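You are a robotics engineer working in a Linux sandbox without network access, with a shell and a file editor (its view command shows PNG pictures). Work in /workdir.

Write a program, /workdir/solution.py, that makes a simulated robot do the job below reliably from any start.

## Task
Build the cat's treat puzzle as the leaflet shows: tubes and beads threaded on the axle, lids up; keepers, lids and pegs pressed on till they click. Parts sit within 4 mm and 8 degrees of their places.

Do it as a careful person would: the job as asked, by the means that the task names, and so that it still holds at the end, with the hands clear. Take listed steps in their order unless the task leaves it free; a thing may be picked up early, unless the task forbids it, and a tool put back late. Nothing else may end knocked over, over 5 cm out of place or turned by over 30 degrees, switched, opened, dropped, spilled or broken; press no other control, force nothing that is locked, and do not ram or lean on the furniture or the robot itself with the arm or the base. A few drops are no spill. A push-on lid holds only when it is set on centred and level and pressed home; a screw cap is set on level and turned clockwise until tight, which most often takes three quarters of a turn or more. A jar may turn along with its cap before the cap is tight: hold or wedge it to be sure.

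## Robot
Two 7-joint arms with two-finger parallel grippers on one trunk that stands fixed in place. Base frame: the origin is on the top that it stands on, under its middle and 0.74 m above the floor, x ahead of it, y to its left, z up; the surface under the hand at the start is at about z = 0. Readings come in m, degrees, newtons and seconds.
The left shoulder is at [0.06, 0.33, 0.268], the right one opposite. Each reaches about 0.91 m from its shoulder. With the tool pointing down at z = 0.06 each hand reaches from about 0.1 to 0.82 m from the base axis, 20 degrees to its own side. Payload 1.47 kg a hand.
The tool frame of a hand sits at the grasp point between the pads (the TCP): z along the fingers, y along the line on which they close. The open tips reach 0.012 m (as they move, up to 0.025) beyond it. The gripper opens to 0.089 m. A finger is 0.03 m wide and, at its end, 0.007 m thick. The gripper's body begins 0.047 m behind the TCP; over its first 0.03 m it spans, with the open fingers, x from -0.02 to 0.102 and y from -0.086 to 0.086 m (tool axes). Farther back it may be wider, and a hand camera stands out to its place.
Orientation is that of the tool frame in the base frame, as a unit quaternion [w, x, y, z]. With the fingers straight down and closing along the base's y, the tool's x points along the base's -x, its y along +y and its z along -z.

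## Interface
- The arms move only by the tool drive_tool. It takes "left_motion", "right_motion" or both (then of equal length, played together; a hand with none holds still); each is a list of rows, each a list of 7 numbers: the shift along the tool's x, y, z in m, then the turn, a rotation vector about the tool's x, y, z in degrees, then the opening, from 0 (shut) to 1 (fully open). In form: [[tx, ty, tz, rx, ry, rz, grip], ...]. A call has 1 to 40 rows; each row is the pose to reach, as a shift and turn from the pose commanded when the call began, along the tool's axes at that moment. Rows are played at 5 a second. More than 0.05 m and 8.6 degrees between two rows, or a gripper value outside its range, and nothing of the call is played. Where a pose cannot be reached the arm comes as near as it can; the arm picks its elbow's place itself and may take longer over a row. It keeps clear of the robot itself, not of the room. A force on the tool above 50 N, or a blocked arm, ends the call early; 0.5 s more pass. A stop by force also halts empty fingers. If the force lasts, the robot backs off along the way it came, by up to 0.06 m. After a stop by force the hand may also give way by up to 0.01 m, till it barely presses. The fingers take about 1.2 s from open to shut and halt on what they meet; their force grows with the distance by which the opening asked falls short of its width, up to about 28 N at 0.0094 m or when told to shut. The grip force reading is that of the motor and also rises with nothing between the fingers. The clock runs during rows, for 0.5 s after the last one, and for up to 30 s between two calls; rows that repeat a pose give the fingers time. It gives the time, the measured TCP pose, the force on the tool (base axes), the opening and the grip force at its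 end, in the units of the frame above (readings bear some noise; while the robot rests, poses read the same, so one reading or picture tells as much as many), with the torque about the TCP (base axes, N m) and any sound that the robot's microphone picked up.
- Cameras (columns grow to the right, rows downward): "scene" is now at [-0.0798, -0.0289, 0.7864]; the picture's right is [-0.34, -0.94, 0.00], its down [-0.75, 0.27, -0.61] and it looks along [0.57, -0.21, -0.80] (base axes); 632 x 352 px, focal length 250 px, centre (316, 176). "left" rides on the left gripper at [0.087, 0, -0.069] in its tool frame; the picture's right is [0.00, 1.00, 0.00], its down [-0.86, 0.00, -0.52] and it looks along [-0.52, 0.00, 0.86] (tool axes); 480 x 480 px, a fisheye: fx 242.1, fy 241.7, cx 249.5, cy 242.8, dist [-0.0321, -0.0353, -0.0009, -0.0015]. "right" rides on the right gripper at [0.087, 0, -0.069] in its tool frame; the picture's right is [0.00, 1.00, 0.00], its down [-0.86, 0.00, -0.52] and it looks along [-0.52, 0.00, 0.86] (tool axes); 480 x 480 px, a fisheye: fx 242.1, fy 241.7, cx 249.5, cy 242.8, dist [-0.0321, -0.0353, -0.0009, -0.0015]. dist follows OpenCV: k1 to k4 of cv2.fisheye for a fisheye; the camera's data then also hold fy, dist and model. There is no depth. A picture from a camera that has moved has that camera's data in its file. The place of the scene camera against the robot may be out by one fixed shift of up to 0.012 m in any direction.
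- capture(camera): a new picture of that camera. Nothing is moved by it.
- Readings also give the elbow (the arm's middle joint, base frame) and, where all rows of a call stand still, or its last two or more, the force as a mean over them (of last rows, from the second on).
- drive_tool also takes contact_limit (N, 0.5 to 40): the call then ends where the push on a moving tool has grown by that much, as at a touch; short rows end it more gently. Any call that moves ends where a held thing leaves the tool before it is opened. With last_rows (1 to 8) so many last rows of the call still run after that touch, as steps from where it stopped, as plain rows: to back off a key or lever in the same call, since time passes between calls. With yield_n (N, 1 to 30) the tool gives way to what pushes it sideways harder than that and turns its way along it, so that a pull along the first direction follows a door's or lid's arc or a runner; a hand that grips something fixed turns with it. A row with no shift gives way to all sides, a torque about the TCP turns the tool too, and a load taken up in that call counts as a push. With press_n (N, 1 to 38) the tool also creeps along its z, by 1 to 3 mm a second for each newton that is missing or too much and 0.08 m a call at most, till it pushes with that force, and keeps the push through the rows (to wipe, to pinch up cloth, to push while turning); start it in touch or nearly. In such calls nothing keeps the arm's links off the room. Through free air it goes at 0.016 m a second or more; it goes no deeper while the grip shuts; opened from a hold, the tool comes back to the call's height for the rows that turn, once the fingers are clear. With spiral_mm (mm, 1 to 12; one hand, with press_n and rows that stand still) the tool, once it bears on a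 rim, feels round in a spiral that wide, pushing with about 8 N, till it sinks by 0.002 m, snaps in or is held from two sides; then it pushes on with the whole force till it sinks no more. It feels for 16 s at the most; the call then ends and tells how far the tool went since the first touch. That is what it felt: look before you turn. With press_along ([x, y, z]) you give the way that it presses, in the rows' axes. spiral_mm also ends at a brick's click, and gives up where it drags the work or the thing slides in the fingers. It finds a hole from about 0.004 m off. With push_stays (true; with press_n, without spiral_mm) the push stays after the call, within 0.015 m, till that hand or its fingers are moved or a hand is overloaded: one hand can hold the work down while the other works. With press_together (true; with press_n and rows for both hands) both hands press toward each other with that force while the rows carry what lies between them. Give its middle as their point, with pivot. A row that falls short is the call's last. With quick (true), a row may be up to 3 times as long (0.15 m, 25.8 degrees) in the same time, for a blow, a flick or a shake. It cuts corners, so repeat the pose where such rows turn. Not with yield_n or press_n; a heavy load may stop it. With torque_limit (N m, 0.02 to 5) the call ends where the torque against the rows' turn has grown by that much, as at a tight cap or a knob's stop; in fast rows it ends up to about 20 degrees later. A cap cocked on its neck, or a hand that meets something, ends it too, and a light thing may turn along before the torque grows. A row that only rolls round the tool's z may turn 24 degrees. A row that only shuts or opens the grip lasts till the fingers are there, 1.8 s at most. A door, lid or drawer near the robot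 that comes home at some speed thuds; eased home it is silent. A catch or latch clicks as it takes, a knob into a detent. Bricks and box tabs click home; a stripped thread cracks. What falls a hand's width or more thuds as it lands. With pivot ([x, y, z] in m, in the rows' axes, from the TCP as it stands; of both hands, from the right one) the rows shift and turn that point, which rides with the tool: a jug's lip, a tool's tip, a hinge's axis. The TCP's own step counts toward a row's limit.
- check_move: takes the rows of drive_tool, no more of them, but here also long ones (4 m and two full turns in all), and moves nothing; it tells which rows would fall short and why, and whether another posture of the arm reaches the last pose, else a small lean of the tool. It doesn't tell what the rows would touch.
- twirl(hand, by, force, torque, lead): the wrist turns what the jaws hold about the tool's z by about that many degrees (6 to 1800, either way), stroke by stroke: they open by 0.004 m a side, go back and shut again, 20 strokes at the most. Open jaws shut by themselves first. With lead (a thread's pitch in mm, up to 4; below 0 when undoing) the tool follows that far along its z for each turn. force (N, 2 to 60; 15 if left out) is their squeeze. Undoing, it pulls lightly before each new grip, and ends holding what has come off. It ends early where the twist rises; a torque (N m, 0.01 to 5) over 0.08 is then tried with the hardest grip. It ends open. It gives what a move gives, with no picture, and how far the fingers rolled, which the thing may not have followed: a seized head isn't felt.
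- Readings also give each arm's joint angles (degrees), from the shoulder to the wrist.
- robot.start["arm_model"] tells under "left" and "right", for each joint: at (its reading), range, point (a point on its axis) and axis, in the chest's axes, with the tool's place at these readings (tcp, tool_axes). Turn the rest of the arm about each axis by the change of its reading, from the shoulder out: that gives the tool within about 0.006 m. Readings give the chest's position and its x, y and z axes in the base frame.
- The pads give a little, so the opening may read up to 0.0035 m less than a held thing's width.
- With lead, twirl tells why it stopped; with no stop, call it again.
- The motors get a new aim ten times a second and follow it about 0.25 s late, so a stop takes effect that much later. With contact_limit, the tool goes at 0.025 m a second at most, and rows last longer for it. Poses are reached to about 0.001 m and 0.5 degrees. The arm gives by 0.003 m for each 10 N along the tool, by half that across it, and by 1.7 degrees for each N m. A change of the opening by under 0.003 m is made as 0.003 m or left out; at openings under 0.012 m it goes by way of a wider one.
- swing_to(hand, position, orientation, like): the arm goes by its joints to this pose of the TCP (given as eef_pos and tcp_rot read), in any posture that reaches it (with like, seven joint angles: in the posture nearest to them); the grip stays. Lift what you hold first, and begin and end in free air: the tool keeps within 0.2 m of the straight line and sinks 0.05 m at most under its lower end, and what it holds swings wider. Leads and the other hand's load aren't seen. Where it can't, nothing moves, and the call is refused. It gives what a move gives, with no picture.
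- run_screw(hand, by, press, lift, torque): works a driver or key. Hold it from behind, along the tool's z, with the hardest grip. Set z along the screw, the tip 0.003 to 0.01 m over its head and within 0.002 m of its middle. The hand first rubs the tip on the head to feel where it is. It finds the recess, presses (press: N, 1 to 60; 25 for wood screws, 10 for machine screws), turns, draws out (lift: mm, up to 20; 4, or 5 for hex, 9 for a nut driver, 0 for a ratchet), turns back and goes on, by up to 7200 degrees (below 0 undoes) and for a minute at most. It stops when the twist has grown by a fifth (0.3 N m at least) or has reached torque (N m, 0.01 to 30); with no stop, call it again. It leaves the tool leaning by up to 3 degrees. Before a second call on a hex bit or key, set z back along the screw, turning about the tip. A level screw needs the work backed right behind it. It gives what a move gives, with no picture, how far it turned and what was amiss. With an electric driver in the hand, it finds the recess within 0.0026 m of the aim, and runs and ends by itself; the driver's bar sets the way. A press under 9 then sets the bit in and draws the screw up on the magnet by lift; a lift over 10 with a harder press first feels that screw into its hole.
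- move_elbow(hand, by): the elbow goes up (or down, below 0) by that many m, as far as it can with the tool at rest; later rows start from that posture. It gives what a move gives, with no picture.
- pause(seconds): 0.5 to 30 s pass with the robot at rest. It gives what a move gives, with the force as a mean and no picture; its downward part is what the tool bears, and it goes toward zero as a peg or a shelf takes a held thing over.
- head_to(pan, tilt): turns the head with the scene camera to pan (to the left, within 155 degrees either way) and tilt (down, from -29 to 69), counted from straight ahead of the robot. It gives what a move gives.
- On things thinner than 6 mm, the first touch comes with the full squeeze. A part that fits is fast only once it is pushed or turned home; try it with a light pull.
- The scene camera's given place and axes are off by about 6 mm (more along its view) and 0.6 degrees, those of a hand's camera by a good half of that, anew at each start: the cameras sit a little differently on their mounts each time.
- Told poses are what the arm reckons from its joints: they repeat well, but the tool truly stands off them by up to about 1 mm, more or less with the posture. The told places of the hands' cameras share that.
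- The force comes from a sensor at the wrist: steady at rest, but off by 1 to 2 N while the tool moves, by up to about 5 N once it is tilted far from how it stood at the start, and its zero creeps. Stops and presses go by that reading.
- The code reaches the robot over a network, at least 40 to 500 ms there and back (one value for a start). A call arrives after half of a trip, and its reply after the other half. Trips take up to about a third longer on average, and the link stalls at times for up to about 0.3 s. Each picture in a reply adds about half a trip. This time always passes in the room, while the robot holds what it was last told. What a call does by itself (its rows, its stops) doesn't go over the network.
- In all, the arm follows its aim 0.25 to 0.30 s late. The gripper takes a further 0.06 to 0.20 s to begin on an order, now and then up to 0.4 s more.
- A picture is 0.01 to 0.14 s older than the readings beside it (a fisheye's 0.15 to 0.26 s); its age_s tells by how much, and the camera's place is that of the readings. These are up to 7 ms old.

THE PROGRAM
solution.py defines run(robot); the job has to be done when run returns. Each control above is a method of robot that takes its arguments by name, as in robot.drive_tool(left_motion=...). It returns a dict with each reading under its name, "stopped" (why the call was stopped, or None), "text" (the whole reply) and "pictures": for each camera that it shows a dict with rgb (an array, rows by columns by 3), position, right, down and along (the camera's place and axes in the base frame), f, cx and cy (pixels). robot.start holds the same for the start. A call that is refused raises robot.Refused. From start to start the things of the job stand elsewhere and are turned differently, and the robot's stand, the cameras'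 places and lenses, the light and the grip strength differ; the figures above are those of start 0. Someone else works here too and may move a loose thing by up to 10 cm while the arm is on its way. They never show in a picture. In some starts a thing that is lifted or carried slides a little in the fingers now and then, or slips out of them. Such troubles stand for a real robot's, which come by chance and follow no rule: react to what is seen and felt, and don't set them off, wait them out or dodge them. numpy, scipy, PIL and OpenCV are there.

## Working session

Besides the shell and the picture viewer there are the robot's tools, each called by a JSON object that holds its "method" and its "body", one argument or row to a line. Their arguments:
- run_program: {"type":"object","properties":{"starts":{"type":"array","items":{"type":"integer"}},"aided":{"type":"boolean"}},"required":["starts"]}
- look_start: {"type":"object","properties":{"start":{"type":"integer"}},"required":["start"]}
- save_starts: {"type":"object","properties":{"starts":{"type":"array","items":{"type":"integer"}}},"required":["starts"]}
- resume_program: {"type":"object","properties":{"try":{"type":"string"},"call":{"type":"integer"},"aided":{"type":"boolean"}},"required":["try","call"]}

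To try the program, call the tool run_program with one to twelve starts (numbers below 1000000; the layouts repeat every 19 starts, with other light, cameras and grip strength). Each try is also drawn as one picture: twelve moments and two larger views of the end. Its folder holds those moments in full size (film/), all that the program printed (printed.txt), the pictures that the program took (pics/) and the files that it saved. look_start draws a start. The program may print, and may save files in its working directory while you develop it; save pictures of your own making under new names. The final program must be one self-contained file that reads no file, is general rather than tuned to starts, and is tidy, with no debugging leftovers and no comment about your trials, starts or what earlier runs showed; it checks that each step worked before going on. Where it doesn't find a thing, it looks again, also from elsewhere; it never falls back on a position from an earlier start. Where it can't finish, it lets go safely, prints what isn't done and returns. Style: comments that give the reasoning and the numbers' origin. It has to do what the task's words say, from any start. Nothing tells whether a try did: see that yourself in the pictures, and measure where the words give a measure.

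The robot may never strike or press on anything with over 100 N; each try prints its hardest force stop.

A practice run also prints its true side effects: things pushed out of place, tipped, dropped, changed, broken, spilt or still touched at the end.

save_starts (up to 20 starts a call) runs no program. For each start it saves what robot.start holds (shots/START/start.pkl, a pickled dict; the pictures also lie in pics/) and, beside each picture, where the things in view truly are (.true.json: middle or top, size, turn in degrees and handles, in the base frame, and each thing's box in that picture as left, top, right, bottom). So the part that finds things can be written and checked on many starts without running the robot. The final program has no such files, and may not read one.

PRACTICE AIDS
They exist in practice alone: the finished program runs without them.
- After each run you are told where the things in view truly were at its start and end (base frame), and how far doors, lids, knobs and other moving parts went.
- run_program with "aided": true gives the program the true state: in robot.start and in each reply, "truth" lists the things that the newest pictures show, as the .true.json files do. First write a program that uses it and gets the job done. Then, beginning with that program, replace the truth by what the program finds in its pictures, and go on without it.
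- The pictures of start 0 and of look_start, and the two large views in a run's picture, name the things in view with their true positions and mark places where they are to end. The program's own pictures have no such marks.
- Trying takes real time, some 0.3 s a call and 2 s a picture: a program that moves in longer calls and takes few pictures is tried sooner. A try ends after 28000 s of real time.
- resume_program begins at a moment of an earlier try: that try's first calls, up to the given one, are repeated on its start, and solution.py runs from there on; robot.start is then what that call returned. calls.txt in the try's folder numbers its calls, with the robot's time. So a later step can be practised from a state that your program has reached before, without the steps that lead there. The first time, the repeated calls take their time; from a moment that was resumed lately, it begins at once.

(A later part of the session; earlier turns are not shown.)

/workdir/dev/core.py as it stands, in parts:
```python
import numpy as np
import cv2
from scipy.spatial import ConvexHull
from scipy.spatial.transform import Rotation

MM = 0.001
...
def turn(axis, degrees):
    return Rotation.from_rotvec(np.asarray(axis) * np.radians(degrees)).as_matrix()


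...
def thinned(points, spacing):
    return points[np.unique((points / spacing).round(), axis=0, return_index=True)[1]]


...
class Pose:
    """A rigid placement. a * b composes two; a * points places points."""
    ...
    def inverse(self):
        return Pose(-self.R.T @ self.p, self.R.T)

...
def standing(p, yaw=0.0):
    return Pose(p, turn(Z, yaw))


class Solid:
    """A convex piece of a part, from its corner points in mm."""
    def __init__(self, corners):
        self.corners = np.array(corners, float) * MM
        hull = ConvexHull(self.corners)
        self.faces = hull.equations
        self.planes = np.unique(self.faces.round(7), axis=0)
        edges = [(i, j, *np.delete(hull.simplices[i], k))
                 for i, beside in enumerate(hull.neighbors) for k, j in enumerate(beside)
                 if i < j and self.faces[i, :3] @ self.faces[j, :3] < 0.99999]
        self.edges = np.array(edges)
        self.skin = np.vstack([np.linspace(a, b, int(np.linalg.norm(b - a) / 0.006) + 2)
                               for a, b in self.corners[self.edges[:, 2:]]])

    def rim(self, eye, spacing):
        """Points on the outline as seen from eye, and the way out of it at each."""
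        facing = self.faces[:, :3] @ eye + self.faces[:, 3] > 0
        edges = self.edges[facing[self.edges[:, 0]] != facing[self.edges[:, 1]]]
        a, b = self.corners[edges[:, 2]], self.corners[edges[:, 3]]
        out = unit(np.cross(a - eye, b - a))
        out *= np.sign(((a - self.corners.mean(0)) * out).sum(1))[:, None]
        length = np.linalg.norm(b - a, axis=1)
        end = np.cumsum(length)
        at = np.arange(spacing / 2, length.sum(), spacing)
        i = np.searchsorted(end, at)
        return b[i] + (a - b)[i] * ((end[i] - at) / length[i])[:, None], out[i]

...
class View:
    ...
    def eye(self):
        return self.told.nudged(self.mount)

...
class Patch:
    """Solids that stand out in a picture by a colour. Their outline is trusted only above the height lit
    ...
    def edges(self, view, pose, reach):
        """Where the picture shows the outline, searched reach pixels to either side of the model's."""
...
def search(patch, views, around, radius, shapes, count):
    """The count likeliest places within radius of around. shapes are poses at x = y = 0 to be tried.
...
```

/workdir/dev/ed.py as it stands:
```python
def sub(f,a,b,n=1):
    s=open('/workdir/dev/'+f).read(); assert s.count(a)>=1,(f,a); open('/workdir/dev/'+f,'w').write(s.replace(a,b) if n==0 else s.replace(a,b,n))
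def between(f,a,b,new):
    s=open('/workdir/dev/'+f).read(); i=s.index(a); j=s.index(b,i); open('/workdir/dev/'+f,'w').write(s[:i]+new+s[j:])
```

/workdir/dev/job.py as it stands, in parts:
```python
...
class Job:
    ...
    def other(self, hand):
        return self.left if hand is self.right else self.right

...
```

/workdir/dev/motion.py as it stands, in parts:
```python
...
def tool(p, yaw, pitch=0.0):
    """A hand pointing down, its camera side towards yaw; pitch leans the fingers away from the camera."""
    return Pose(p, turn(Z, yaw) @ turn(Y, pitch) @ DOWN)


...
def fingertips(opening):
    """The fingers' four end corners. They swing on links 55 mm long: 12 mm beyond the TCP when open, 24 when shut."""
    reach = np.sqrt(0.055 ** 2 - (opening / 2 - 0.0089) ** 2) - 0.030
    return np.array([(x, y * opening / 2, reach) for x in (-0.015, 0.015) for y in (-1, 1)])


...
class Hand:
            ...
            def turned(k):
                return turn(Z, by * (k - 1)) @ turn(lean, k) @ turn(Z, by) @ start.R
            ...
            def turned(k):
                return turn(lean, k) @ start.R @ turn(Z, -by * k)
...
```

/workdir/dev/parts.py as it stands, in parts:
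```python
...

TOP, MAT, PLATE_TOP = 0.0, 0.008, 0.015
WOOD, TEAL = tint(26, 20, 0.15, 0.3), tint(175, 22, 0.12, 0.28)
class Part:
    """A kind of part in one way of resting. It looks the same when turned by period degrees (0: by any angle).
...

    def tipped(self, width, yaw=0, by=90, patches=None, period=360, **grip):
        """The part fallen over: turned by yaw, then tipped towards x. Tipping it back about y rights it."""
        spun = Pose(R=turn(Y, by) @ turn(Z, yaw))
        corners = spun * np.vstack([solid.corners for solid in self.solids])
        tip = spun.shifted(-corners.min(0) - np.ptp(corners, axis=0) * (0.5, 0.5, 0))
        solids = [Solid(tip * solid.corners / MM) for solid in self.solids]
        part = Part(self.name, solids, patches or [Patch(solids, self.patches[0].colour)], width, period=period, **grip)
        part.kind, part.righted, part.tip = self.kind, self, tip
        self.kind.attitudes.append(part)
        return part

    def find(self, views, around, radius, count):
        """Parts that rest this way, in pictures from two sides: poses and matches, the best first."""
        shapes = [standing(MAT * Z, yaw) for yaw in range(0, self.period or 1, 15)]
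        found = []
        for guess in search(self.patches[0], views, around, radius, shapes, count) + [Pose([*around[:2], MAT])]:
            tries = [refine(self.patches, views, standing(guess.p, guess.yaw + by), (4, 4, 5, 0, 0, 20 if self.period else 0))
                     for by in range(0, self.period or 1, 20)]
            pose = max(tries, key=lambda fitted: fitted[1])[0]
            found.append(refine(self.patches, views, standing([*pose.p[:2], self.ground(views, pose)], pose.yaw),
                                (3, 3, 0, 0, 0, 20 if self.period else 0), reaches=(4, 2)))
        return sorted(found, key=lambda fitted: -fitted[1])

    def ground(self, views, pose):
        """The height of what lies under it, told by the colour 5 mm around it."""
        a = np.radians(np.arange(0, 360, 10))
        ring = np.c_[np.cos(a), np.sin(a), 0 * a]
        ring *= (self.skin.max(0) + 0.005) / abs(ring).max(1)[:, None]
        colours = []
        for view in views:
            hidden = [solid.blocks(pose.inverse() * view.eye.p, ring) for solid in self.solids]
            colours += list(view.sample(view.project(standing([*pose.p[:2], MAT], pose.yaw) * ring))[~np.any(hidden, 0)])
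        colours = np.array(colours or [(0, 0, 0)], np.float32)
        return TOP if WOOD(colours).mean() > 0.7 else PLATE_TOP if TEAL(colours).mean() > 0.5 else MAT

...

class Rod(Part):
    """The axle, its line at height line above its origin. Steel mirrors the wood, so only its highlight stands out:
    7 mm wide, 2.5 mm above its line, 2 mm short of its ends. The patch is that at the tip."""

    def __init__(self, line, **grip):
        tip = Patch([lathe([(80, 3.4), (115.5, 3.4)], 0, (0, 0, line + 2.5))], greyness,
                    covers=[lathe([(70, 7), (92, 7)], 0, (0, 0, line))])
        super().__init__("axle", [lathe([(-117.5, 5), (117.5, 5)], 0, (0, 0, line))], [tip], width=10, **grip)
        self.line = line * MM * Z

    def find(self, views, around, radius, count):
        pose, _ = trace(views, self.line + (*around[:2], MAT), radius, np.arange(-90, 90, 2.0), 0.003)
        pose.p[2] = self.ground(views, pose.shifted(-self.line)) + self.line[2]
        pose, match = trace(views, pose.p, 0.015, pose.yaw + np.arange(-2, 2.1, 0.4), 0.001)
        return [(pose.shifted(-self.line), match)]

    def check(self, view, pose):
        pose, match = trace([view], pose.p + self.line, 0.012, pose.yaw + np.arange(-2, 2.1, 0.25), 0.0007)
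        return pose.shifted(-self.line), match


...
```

```bash
cd /workdir/dev; cat dbg.py; cat vis.py; cat mk.sh rs.sh sm.sh ed.py; cat t45.py t51.py; ls /workdir/runs | tail -20
```

```text
import pickle, sys as _sys, traceback as _tb, base64 as _b64, builtins as _bi
np.set_printoptions(precision=1,suppress=True,linewidth=250)
_log=open('log.txt','w',buffering=1); _S={'calls':0,'pics':0,'t':0,'truth':None,'att':0,'job':None}; _known={}
def log(*a): _bi.print(f"{_S['t']:6.0f} c{_S['calls']}",*a,file=_log)
def print(*a): log('!!',*a); _bi.print(f"{_S['t']:.0f}",*a)
def _who(k=2): return '<'.join(f.name for f in _tb.extract_stack()[::-1] if f.name[0] not in '_<' and f.name not in('attempt','build','run','look','log') and f.filename==_who.__code__.co_filename)[:60]
def _watch(truth):
    if truth: _S['truth']=truth
    for t in truth or []:
        c=np.r_[t['centre'],t.get('tilt',0)/1000]; K=_known.setdefault(t['name'],[])
        if not any(np.linalg.norm(c-k)<0.0025 for k in K):
            if _S['pics']>14: log(f"      truth {t['name']} {t['centre']} yaw {t['yaw']} tilt {t.get('tilt')}")
            K.append(c)
class _Robot:
    def __init__(s,r): s.r=r; s.start=dict(r.start); s.Refused=r.Refused
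    def __getattr__(s,n):
        def _call(**k):
            rep=getattr(s.r,n)(**k); _S['calls']+=1; _S['t']=rep.get('time',_S['t'])
            if n in('move_elbow','swing_to'): log('  ',n,k.get('hand'),k.get('by'),np.round(rep[k['hand']+'_joint angles']))
            if rep.get('stopped') or rep.get('heard'): log('   STOP' if rep.get('stopped') else '   HEARD',(rep.get('stopped') or '')[:70],rep.get('heard'),_who())
            return rep
        return _call
def _picture(h):
    r=h.robot.capture(camera=h.side); pic=r['pictures'][h.side]; _S['pics']+=1; j=_S['job']; label=_who()
    pickle.dump({'pic':pic,'truth':r.get('truth'),'side':h.side,'mount':h.mount.copy(),'label':label,'state':{'p':h.pose.p,'R':h.pose.R,'w':h.width},
       'things':[(_nm(t.part),t.pose.p,t.pose.R,t.known) for t in [j.base]+j.kit]},open(f"v{_S['pics']:03d}.pkl",'wb'))
    log(f"  pic {_S['pics']} {h.side[0]} {label}"); _watch(r.get('truth'))
    v=View(pic,h.pose,h.mount); v.screens.append((hand_shape(h.width),h.pose,[OPEN_FINGERS])); return v
Hand.picture=_picture
_KEY={'threaded axle':'green treat tube','upright':'upright','keeper':'axle keeper','lid':'tube lid','peg':'maze peg','bead':'spacer bead','cup':'paw cup','axle':'axle','base':'cat puzzle base','green tube':'green treat tube','orange tube':'orange treat tube','purple tube':'purple treat tube'}
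def _err(part,pose):
    T=[t for t in _S['truth'] or [] if t['name']==_KEY[part.name]]
    if not T: return ''
    c=pose*(part.line if part.kind is AXLE else (0,0,part.height/2)); t=min(T,key=lambda t:np.linalg.norm(t['centre']-c))
    return (f"true z {t['foot_top_z']} " if part is AXLE else '')+(f"tilt {t.get('tilt')} " if t.get('tilt',0)>3 else '')+'vs truth '+str(np.r_[(c-t['centre'])*1000,wrap(pose.yaw-t['yaw']+(90 if part is UPRIGHT else 0),180) if part.period else 0])
_PARTS=[p for k in[BASE,UPRIGHT,KEEPER,LID,PEG,BEAD,CUP,ORANGE,GREEN,PURPLE,AXLE,TRAIN] for p in k.attitudes]+[UPENDED]
def _nm(p): return p.name+('' if p is p.kind else '#'+str(p.kind.attitudes.index(p) if p in p.kind.attitudes else 9))
_refine=refine
def refine(patches,views,pose,*a,**k):
    q,m=_refine(patches,views,pose,*a,**k); f=_sys._getframe(1).f_code.co_name
    if f not in('find','<listcomp>','<genexpr>','check_load','calibrate'):
        part=[p for p in _PARTS if patches[0] in p.patches]
        if part:
            part=part[0]; log('    fit',f,_nm(part),'d',(q.p-pose.p)*1000,Rotation.from_matrix(q.R@pose.R.T).as_rotvec(degrees=True),f'm {m:.2f}',_err(part,q),*(['tip',(q*AXLE_TIP).p*1000] if part is AXLE else []))
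    return q,m
def _wrap(cls,name,after):
    f=getattr(cls,name)
    def _g(s,*a,**k):
        r=f(s,*a,**k); after(s,r,*a); return r
    _g.__name__=name; setattr(cls,name,_g)
_wrap(Rod,'check',lambda s,r,*a:log('    rod',f'm {r[1]:.2f}',_err(AXLE,r[0])))
_wrap(Hand,'steer',lambda s,r,*a:log('     steer',s.pose.p*1000,'lag',(s.aim.p-s.pose.p)*1000,'F',s.force,'M',np.array(s.reply[s.side+'_moment'])*10,*(['FL',np.array(s.reply['left_wrist_force'])] if _S['job'].left.load else [])))
_wrap(Hand,'touch',lambda s,r,*a:log(f'    touch {_who()[:22]} short {r*1000:.1f}',s.pose.p*1000,'F',s.force))
_wrap(Hand,'grip',lambda s,r,*a:log(f'    grip {a[0]:.3f} w {s.width}','F',s.force,'J',np.round(s.reply[s.side+'_joint angles']).astype(int)))
_wrap(Job,'calibrate',lambda s,r,h:log(' CAL',h.side,h.mount*1000,_err(BASE,s.base.pose)))
_wrap(Job,'lay_out_bench',lambda s,r:log(' BENCH',s.bench.p*1000,s.easel))
_wrap(Job,'pocket_side',lambda s,r,t:log(' pocket',r,t.pose.yaw))
def _load(s,h,v):
    before=h.load.pose; _check_load(s,h,v); q,m=_refine(h.load.part.patches,[v],h.load.pose,(0.5,1.5,4,0,1,0),standing(h.pose.p,heading(h.pose)))
    log('    load',_nm(h.load.part),'slid',(h.load.pose.p-before.p)*1000,'refit',(q.p-h.load.pose.p)*1000,f'm {m:.2f}',_err(h.load.part,h.load.pose))
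_check_load=Job.check_load; Job.check_load=_load
def _found(s,r,views,around,radius,count): (_S['att']>4 or not r or r[0][1]<0.8) and log('    find',_nm(s),*[f'{m:.2f} {_err(s,p).replace('vs truth ','') or p.p*1000}' for p,m in r[:3] if m>0.4])
_wrap(Part,'find',_found); _wrap(Rod,'find',_found)
def _state(j):
    P=lambda p:p and (p.p.tolist(),p.R.tolist())
    return {'att':_S['att'],'things':[(P(t.pose),t.known,P(t.seat),P(t.home),P(t.taken_from),_PARTS.index(t.part)) for t in [j.base]+j.kit],'spots':[p.tolist() for p in j.spots],'threaded':[j.kit.index(t) for t in j.threaded],'places':[float(j.tube_places.get(p,0)) for p in TUBES],'bench':P(j.bench),'easel':[float(e) for e in j.easel],
      'hands':[(h.mount.tolist(),h.load and j.kit.index(h.load),P(h.in_hand),float(h.opening),h.load is not None) for h in(j.left,j.right)],'start':{k:j.left.robot.start[k] for k in('arm_model','chest position')}}
def _restore(j,d):
    P=lambda p:p and Pose(*p)
    for t,(p,k,s,h,f,i) in zip([j.base]+j.kit,d['things']): t.pose,t.known,t.seat,t.home,t.taken_from,t.part=P(p),k,P(s),P(h),P(f),_PARTS[i]
    j.spots=[np.array(p) for p in d['spots']]
    j.threaded=[j.kit[i] for i in d['threaded']]; j.tube_places=dict(zip(TUBES,d.get('places',[]))); j.bench=P(d['bench']); j.easel=d['easel'] if type(d['easel']) is list else (0.342,d['easel'])
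    for h,(m,l,ih,o,has) in zip((j.left,j.right),d['hands']): h.mount[:]=m; h.load=j.kit[l] if has else None; h.in_hand=P(ih); h.opening=o
_attempt=Job.attempt
def _att(j,step,*a):
    _S['att']+=1
    if RESUME and _S['att']<RESUME['att']: return True
    if RESUME and _S['att']==RESUME['att']: _restore(j,RESUME)
    if _S['att']==HOOK_AT: hook(j)
    if _S['att']==STOP_AT: return False
    log('STEP',_S['att'],step.__name__,*[getattr(x,'name',getattr(x,'side','')) for x in a]); pickle.dump(_state(j),open(f"ck{_S['att']:02d}_c{_S['calls']}.pkl",'wb'))
    return _attempt(j,step,*a)
Job.attempt=_att
_init=Job.__init__; _swing=Hand.swing
def _jinit(j,robot): _S['job']=j; _init(j,robot)
Job.__init__=_jinit
_run=run
def run(robot):
    r=_Robot(robot)
    if RESUME: r.start.update(RESUME['start']); _S['pics']=300
    try: _run(r)
    except Exception: print(_tb.format_exc()[-900:])
    print('end',_S['calls'],'calls',_S['pics'],'pics')
RESUME=None; HOOK_AT=STOP_AT=0
_wrap(Job,'identify',lambda s,r,t,*a:_S['att']>4 and log('   identified',t.known and _nm(t.part),t.pose.p*1000,round(t.pose.yaw)))
_wrap(Job,'free_spot',lambda s,r,h,*a:log('   spot',h.side,_nm(h.load.part),r.p*1000,round(r.yaw),'heading',round(heading(s.holding(h,r))),'for',*[u.side for u,_ in a]))
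import pickle,time,glob,json
exec(open('/workdir/dev/core.py').read()); exec(open('/workdir/dev/parts.py').read()); exec(open('/workdir/dev/motion.py').read())
np.set_printoptions(precision=4,suppress=True,linewidth=170)
def load(p,cal=None):
    d=pickle.load(open(p,'rb')); v=View(d['pic'],Pose(d['state']['p'],d['state']['R']),np.zeros(6) if cal is None else cal); v.state=d.get('state'); v.truth=d.get('truth'); v.d=d
    if v.state: v.hand=Pose(v.state['p'],v.state['R']); v.screens=[(hand_shape(v.state["w"]),v.hand,[OPEN_FINGERS])]
    return v
def plane(s,o,ex,ey,w,h,res):
    a,b=np.meshgrid(np.arange(-w/2,w/2,res),np.arange(-h/2,h/2,res))
    uv=s.project(np.array(o)+a[...,None]*np.array(ex)+b[...,None]*np.array(ey)).astype(np.float32)
    return cv2.remap(s.rgb,uv[...,0],uv[...,1],cv2.INTER_CUBIC).clip(0,255).astype(np.uint8)
def grid(im,w,h,res,step=0.005):
    im=im[:,:,::-1].copy(); o=im.copy()
    for k in range(-int(w/2/step),int(w/2/step)+1):
        x=int(round((k*step+w/2)/res)); cv2.line(o,(x,0),(x,im.shape[0]),(255,255,0) if k else (0,0,255),1)
        if k%2==0:
            for q in(im,o): cv2.putText(q,str(int(round(k*step*1000))),(x+2,12),0,0.4,(0,0,255),1)
    for k in range(-int(h/2/step),int(h/2/step)+1):
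        y=int(round((k*step+h/2)/res)); cv2.line(o,(0,y),(im.shape[1],y),(255,255,0) if k else (0,0,255),1)
        if k%2==0:
            for q in(im,o): cv2.putText(q,str(int(round(k*step*1000))),(2,y-2),0,0.4,(0,0,255),1)
    return cv2.addWeighted(im,0.7,o,0.3,0)
def tile(ims,cols,out=None):
    H=max(i.shape[0] for i in ims); W=max(i.shape[1] for i in ims)
    ims=[cv2.copyMakeBorder(i,0,H-i.shape[0],0,W-i.shape[1],0) for i in ims]
    while len(ims)%cols: ims.append(ims[0]*0)
    im=np.vstack([np.hstack(ims[i:i+cols]) for i in range(0,len(ims),cols)])
    if out: cv2.imwrite(out,im)
    return im
def overlay(v,items,size=600,edges=3,margin=12,label='',full=False):
    px=np.vstack([p.outline(v,q)[1] for p,q in items]+[np.zeros((0,2))])
    if len(px)==0 or full: px=np.array([[0,0],[479,479]]); margin=0
    lo,hi=px.min(0)-margin,px.max(0)+margin; c=(lo+hi)/2; s=size/max(hi-lo)
    M=np.array([[s,0,size/2-s*c[0]],[0,s,size/2-s*c[1]]])
    im=cv2.warpAffine(v.rgb,M,(size,size),flags=cv2.INTER_CUBIC).clip(0,255).astype(np.uint8)[:,:,::-1].copy()
    T=lambda u:tuple(np.round((u*s+M[:,2])*8).astype(int))
    for p,q in items:
        for u in p.outline(v,q)[1]: cv2.circle(im,T(u),10,(255,0,255),-1,cv2.LINE_AA,3)
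        if edges:
            for u in p.edges(v,q,edges)[1]: cv2.circle(im,T(u),8,(0,255,0),-1,cv2.LINE_AA,3)
    cv2.putText(im,label,(5,18),0,0.5,(0,255,255),2)
    return im
def views(run,label=None,side=None):
    out=[]
    for p in sorted(glob.glob(f'/workdir/runs/{run}/v*.pkl')):
        d=pickle.load(open(p,'rb'))
        if (label is None or d['label'].startswith(label)) and side in (None,d['side']):
            v=load(p,d['mount'].copy()); v.n=int(p[-7:-4]); v.label=d['label']; out.append(v)
    return out
def true(v,name): return [standing([*t['centre'][:2],t['foot_top_z'][0]],t['yaw']) for t in v.truth if name in t['name']]

def tp(t):
    n=t['name']
    if n=='axle': return standing(t['centre']-AXLE.line,wrap(t['yaw'],180))
    return standing([*t['centre'][:2],t['foot_top_z'][0]],t['yaw']-(90 if n=='upright' else 0))
KEY={'upright':'upright','keeper':'axle keeper','lid':'tube lid','peg':'maze peg','bead':'spacer bead','cup':'paw cup','axle':'axle','base':'cat puzzle base','green tube':'green treat tube','orange tube':'orange treat tube','purple tube':'purple treat tube'}
def err(truth,part,pose):
    T=[tp(t) for t in truth if t['name']==KEY[part.name]]
    if not T: return None
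    t=min(T,key=lambda t:np.linalg.norm(t.p-pose.p))
    return np.r_[(pose.p-t.p)*1000,wrap(pose.yaw-t.yaw,180) if part.period else 0].round(1)
def recal(run,side='right'):
    V=views(run,None,side); C=[v for v in V if v.label=='calibrate'][-5:]
    base=Pose(*C[-1].d['things'][0][1:3]); mount=np.zeros(6)
    for v in V: v.mount=mount
    def arrange(u):
        mount[:]=u[:6]*np.repeat([0.004,0.007],3)
        pose=base.nudged(np.r_[u[6:9]*(0.01,0.01,0.001),0,0,u[9]*0.05])
        return [(BASE.patches[0],v,pose) for v in C]+[(OPEN_FINGERS,v,v.hand) for v in C]
    arrange(fit(arrange,10,(14,8,4,2))[0]); return V
PARTS={p.name+('#%d'%i if i else ''):p for k in [BASE,UPRIGHT,KEEPER,LID,PEG,BEAD,CUP,ORANGE,GREEN,PURPLE,AXLE,TRAIN] for i,p in enumerate(k.attitudes)}; PARTS['upright#9']=UPENDED
def things(v,name): return [Pose(p,R) for n,p,R,k in v.d['things'] if n==name]
def screens(v):
    v.screens=v.screens[:1]+[(PARTS[n].solids,Pose(p,R),PARTS[n].patches) for n,p,R,k in v.d['things'][1:] if k and np.linalg.norm((p-v.eye.p)[:2])<0.25]
#!/bin/bash
# mk.sh [extra files]: dev build
cd /workdir/dev; cat core.py parts.py motion.py job.py dbg.py "$@" > ../solution.py; python -m py_compile ../solution.py && python -m pyflakes ../solution.py 2>/dev/null | head; wc -l ../solution.py
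#!/bin/bash
# rs.sh RUN STEP [more extra lines]
cd /workdir/dev; f=$(ls ../runs/$1/ck$2_c*.pkl); python - "$f" > extra.py <<'P'
import pickle,sys,json
d=pickle.load(open(sys.argv[1],'rb'))
print('RESUME=',repr(json.loads(json.dumps(d,default=lambda o:o.tolist()))))
P
[ -n "$3" ] && echo "$3" >> extra.py; ./mk.sh extra.py; echo $f
#!/bin/bash
# sm.sh RUN : mishaps per start
for d in ../runs/$1_start*; do echo "== $d"; grep -E '!!|STOP.*(thud|left the|50 N|blocked|carry<)|HEARD.*thud' $d/log.txt | cut -c1-${2:-150}; done
def sub(f,a,b,n=1):
    s=open('/workdir/dev/'+f).read(); assert s.count(a)>=1,(f,a); open('/workdir/dev/'+f,'w').write(s.replace(a,b) if n==0 else s.replace(a,b,n))
def between(f,a,b,new):
    s=open('/workdir/dev/'+f).read(); i=s.index(a); j=s.index(b,i); open('/workdir/dev/'+f,'w').write(s[:i]+new+s[j:])
exec(open('vis.py').read())
import sys
ims=[]
for a in sys.argv[1:]:
    run,n,name=a.split(':'); part=[p for k,p in PARTS.items() if k.startswith(name)][0]
    if '_' not in run: run='018_start'+run
    v=[v for v in views(run) if v.n==int(n)][0]; screens(v)
    T=[tp(t) for t in v.truth if t['name']==KEY[part.name]]
    q=min(T,key=lambda q:np.linalg.norm((q.p-v.eye.p)[:2]))
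    q,m=part.check(v,q)
    ims.append(overlay(v,[(p,q) for p in part.patches],size=440,label=f'{run[-2:]} {v.n} {v.label[:10]} {m:.2f}'))
tile(ims,4,'/workdir/v/a.png')
exec(open('vis.py').read())
import sys
run=sys.argv[1]; ns=[int(a) for a in sys.argv[2:]]
V={v.n:v for v in views(run)}
ims=[]
for n in ns:
    im=V[n].rgb.astype(np.uint8)[:,:,::-1].copy(); cv2.putText(im,f'{n} {V[n].label[:30]}',(5,18),0,0.5,(0,255,255),2); ims.append(im)
tile(ims,min(len(ims),3 if len(ims) in(5,6) else 4),'/workdir/v/a.png')
021_start19
021_start25
022_start11
022_start19
022_start20
022_start21
022_start22
022_start25
023_start16
023_start19
023_start22
023_start25
024_start19
024_start22
024_start24
024_start25
025_start16
025_start19
025_start20
025_start26
```

```bash
cd /workdir/dev; ./sm.sh 025; ./sm.sh 024; nproc; free -g
```

```text
== ../runs/025_start16
   868 c413 !! fit_keeper: the keeper is not where it seemed to be, or out of reach
  1174 c531    STOP stopped in row 16 (right hand): the held thing left the tool; the comm None drive<follow<carry<travel<carry_over<lower<click_home<
  1174 c531 !! fit_lid: the lid slipped out of the fingers
  1214 c552 !! fit_lid: the fingers met something on the way down to the lid
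  1253 c573 !! fit_lid: the fingers met something on the way down to the lid
  1294 c594 !! fit_lid: the fingers met something on the way down to the lid
  1334 c615 !! fit_lid: the fingers met something on the way down to the lid
  1373 c636 !! fit_lid: the fingers met something on the way down to the lid
  1379 c638 !! Not done: lid on the purple tube, peg 1, peg 2, peg 3, peg 4, cup
  1379 c638 !! end 638 calls 101 pics
== ../runs/025_start19
  1356 c614    STOP stopped in row 5 (right hand): the held thing left the tool; the comma None drive<follow<carry<travel<carry_over<lower<click_home<
  1356 c614 !! fit_peg: the peg slipped out of the fingers
  1393 c634 !! fit_peg: the fingers met something on the way down to the peg
  1434 c654 !! fit_peg: the fingers met something on the way down to the peg
  1475 c674 !! fit_peg: the fingers met something on the way down to the peg
  1516 c694 !! fit_peg: the fingers met something on the way down to the peg
  1556 c714 !! fit_peg: the fingers met something on the way down to the peg
  1564 c716 !! Not done: peg 3, peg 4, cup
  1564 c716 !! end 716 calls 103 pics
== ../runs/025_start20
  1276 c532    STOP stopped in row 19 (right hand): the held thing left the tool; the comm None drive<follow<carry<travel<carry_over<lower<click_home<
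  1276 c532 !! fit_lid: the lid slipped out of the fingers
  1322 c553 !! fit_lid: the lid is not where it seemed to be
  1374 c575 !! fit_lid: the lid is not where it seemed to be
  1426 c596 !! fit_lid: the lid is not where it seemed to be
  1543 c638 !! fit_lid: the lid is not where it seemed to be, or out of reach
  1648 c678 !! fit_lid: the lid is not where it seemed to be
  1661 c681 !! Not done: lid on the purple tube, peg 1, peg 2, peg 3, peg 4, cup
  1661 c681 !! end 681 calls 117 pics
== ../runs/025_start26
   700 c323    HEARD  thud drive<follow<travel<sight_axle<thread_tube
   712 c334 !! thread_tube: the orange tube is not where it seemed to be, or out of reach
  1594 c735 !! The puzzle is built.
  1594 c735 !! end 735 calls 98 pics
== ../runs/024_start19
   172 c94 !! fit_upright: the right arm fell short
   353 c173 !! fit_upright: not found: upright
   518 c245 !! fit_upright: not found: upright
   691 c318 !! fit_upright: not found: upright
   866 c393 !! fit_upright: not found: upright
  1038 c465 !! fit_upright: not found: upright
  1046 c466 !! Not done: first upright, second upright, purple tube, first bead, green tube, second bead, pushing the axle on, orange tube, centring t
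  1046 c466 !! end 466 calls 144 pics
== ../runs/024_start22
  1128 c647 !! The puzzle is built.
  1128 c647 !! end 647 calls 84 pics
== ../runs/024_start24
   801 c455    STOP stopped in row 28 (right hand): the held thing left the tool; the comm thud drive<follow<travel<carry_over<lower<click_home<fit_li
   801 c455 !! fit_lid: the lid slipped out of the fingers
  1253 c700 !! The puzzle is built.
  1253 c700 !! end 700 calls 92 pics
== ../runs/024_start25
   900 c471 !! fit_lid: the lid is not where it seemed to be, or out of reach
  1373 c725 !! The puzzle is built.
  1373 c725 !! end 725 calls 98 pics
2
               total        used        free      shared  buff/cache   available
Mem:               3           0           3           0           0           3
Swap:              0           0           0
```

```bash
cd /workdir/dev; cat > e1.py <<'E'
from ed import *
# core
sub('core.py','import numpy as np\nimport cv2\nfrom scipy.spatial import ConvexHull\n','from functools import cached_property\n\nimport cv2\nimport numpy as np\nfrom scipy.spatial import ConvexHull, cKDTree\n')
sub('core.py','''        self.faces = hull.equations
''','''        self.faces, self.triangles = hull.equations, hull.simplices
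''')
between('core.py','''        self.skin = np.vstack([np.linspace''','''
    def rim(''','''
    @cached_property
    def skin(self):
        """Points on it, some 6 mm apart. Those on its corners and edges come first, so that thinning keeps them."""
        points = [self.corners]
        for a, b in self.corners[self.edges[:, 2:]]:
            points.append(np.linspace(a, b, int(np.linalg.norm(b - a) / 0.006) + 2))
        for a, b, c in self.corners[self.triangles]:
            count = int(np.linalg.norm([b - a, c - b, a - c], axis=1).max() / 0.006) + 1
            i, j = np.triu_indices(count + 1)
            points.append(a + np.outer(j / count, b - a) + np.outer(i / count, c - b))
        return thinned(np.vstack(points), 0.003)

    def moved(self, pose):
        return Solid(pose * self.corners / MM)
''')
sub('core.py','''    return points[np.unique((points / spacing).round(), axis=0, return_index=True)[1]]''','''    cells = (points / spacing).round() @ (1, 1e3, 1e6)
    return points[np.sort(np.unique(cells, return_index=True)[1])]''')
# parts
between('parts.py','''    def tipped(self''','''    def ground(self''','''    def turned(self, R):
        """The part turned by R, and its old frame in the new one."""
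        corners = np.vstack([solid.corners for solid in self.solids]) @ R.T
        tip = Pose(-corners.min(0) - np.ptp(corners, axis=0) * (0.5, 0.5, 0), R)
        return [solid.moved(tip) for solid in self.solids], tip

    def tipped(self, width, yaw=0, by=90, patches=None, period=360, **grip):
        """The part fallen over: turned by yaw, then tipped towards x. Tipping it back about y rights it."""
        solids, tip = self.turned(turn(Y, by) @ turn(Z, yaw))
        part = Part(self.name, solids, patches or [Patch(solids, self.patches[0].colour)], width, period=period, **grip)
        part.kind, part.righted, part.tip = self.kind, self, tip
        self.kind.attitudes.append(part)
        return part

    def find(self, views, around, radius, count, strayed):
        """Parts that rest this way at about the height of around, in pictures from two sides: poses and matches."""
        shapes = [standing(around[2] * Z, yaw) for yaw in range(0, self.period or 1, 15)]
        spin, found = 20 if self.period else 0, []

        def level(pose, z):
            return refine(self.patches, views, standing([*pose.p[:2], z], pose.yaw), (3, 3, 0, 0, 0, spin), reaches=(4, 2))
        for guess in search(self.patches[0], views, around, radius, shapes, count) + [Pose(around)]:
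            pose, match = best(refine(self.patches, views, standing(guess.p, guess.yaw + by), (4, 4, 5, 0, 0, spin))
                               for by in range(0, self.period or 1, 20))
            fits = [level(pose, self.ground(views, pose))]
            if strayed and match > 0.25 and fits[0][1] < 0.85:
                # It may lean on something. Three more unknowns fit anything somewhat better, so that has to fit much better.
                middle = Pose(pose * self.patches[0].middle)
                leans = [np.eye(3)] + [turn(turn(Z, way) @ X, 25) for way in range(0, 360, 60)]
                pose, match = best(refine(self.patches, views, middle * Pose(R=lean) * middle.inverse() * pose,
                                          (4, 4, 6, 12, 12, spin), reaches=(7, 4, 3, 2)) for lean in leans)
                fits += [(pose, match - 0.1), level(pose, min(LEVELS, key=lambda z: abs(z - pose.p[2])))]
            found.append(best(fits))
        return found

''')
sub('parts.py','TOP, MAT, PLATE_TOP = 0.0, 0.008, 0.015','TOP, MAT, PLATE_TOP = LEVELS = 0.0, 0.008, 0.015')
sub('parts.py','''class Rod(Part):''','''class Makeshift(Part):
    """A part just as it lies, for fingers that close on it across yaw."""

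    def __init__(self, part, pose, yaw):
        solids, tip = part.turned(turn(Z, -yaw) @ pose.R)
        patches = [Patch([solid.moved(tip) for solid in patch.solids], patch.colour) for patch in part.patches]
        super().__init__(part.name, solids, patches, period=360)
        self.kind, self.pose = part.kind, pose * tip.inverse()
        self.width = 2 * max(solid.corners[:, 1].max() for solid in solids)

    def rated_holds(self):
        """Holds in which both pads reach 3 mm past its widest spots, and those lie about opposite each other.
        Each comes with a cost: for that skew, and for being shallow, off its middle or leaning."""
        points = np.vstack([solid.skin for solid in self.solids])
        spots = [points[side * points[:, 1] > self.width / 2 - 0.0006] for side in (-1, 1)]
        tips, deepest = fingertips(self.width), max(0.0015, self.height - 0.04)
        for yaw, pitch, aside, raised in product((0, 180), (0, -20, 20, -40), (0, -6, 6, -11, 11), (0, 4, 8, 12, 18)):
            ends = tool((0, 0, 0), yaw, pitch) * tips
            hold = tool((aside * MM - ends[:, 0].mean(), 0, deepest + raised * MM - ends[:, 2].min()), yaw, pitch)
            a, b = (q[(abs(q[:, 0]) < 0.012) & (q[:, 2] < tips[0, 2] - 0.003), ::2] for q in map(hold.inverse().__mul__, spots))
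            skew = cKDTree(a).query(b)[0].min() / self.width if len(a) and len(b) else np.inf
            if skew < 0.4:
                yield 100 * skew + raised + abs(aside) + abs(pitch) / 4, hold


class Rod(Part):''')
sub('parts.py','def find(self, views, around, radius, count):\n        pose, _ = trace','def find(self, views, around, radius, count, strayed):\n        pose, _ = trace')
sub('core.py','from functools import cached_property\n','from functools import cached_property\nfrom itertools import product\n')
sub('core.py','''def refine(patches''','''def best(fits):
    """Of (pose, match) pairs."""
    return max(fits, key=lambda fitted: fitted[1])


def refine(patches''')
E
python e1.py; grep -n "best" core.py parts.py job.py motion.py | grep -v "def best"
```

```text
core.py:338:        rows, best = np.arange(len(points)), merit.argmax(1)
core.py:340:        profile = colours[rows, best]
core.py:344:        offset = steps[8:-8][best] + 0.5 * np.clip(share, -0.2, 1.2).sum(1) - 1.75
core.py:345:        seen = (drop[rows, best] > 0.3) & (np.linalg.norm(span, axis=1) > 12)
core.py:375:    """The pose that fits best and how well. slack: likely errors in mm and degrees along and about
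core.py:402:    layers, best, choice = {}, np.full(places.shape[:2], -np.inf), np.zeros(places.shape[:2], int)
core.py:419:        choice[score > best] = k
core.py:420:        best = np.maximum(best, score)
core.py:421:    peaks = (best == cv2.dilate(best, np.ones((9, 9)))) & (best > 0.1) & (np.linalg.norm(places - middle, axis=-1) < radius)
core.py:422:    order = np.argsort(-best[peaks])[:count]
core.py:433:    best = None, -np.inf
core.py:444:        if score[i, j] > best[1]:
core.py:445:            best = standing(places[i + flank, j + length // 2], yaw), score[i, j]
core.py:446:    return best
parts.py:44:            pose, match = best(refine(self.patches, views, standing(guess.p, guess.yaw + by), (4, 4, 5, 0, 0, spin))
parts.py:51:                pose, match = best(refine(self.patches, views, middle * Pose(R=lean) * middle.inverse() * pose,
parts.py:54:            found.append(best(fits))
job.py:233:        """Take thing to be the best fit whose place no other thing takes up. A hole or hollow
job.py:437:        best = -np.inf, thing.taken_from
job.py:443:                    if room > best[0]:
job.py:447:                best = max(best, (room, pose), key=lambda option: option[0])
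job.py:448:        return best[1]
```

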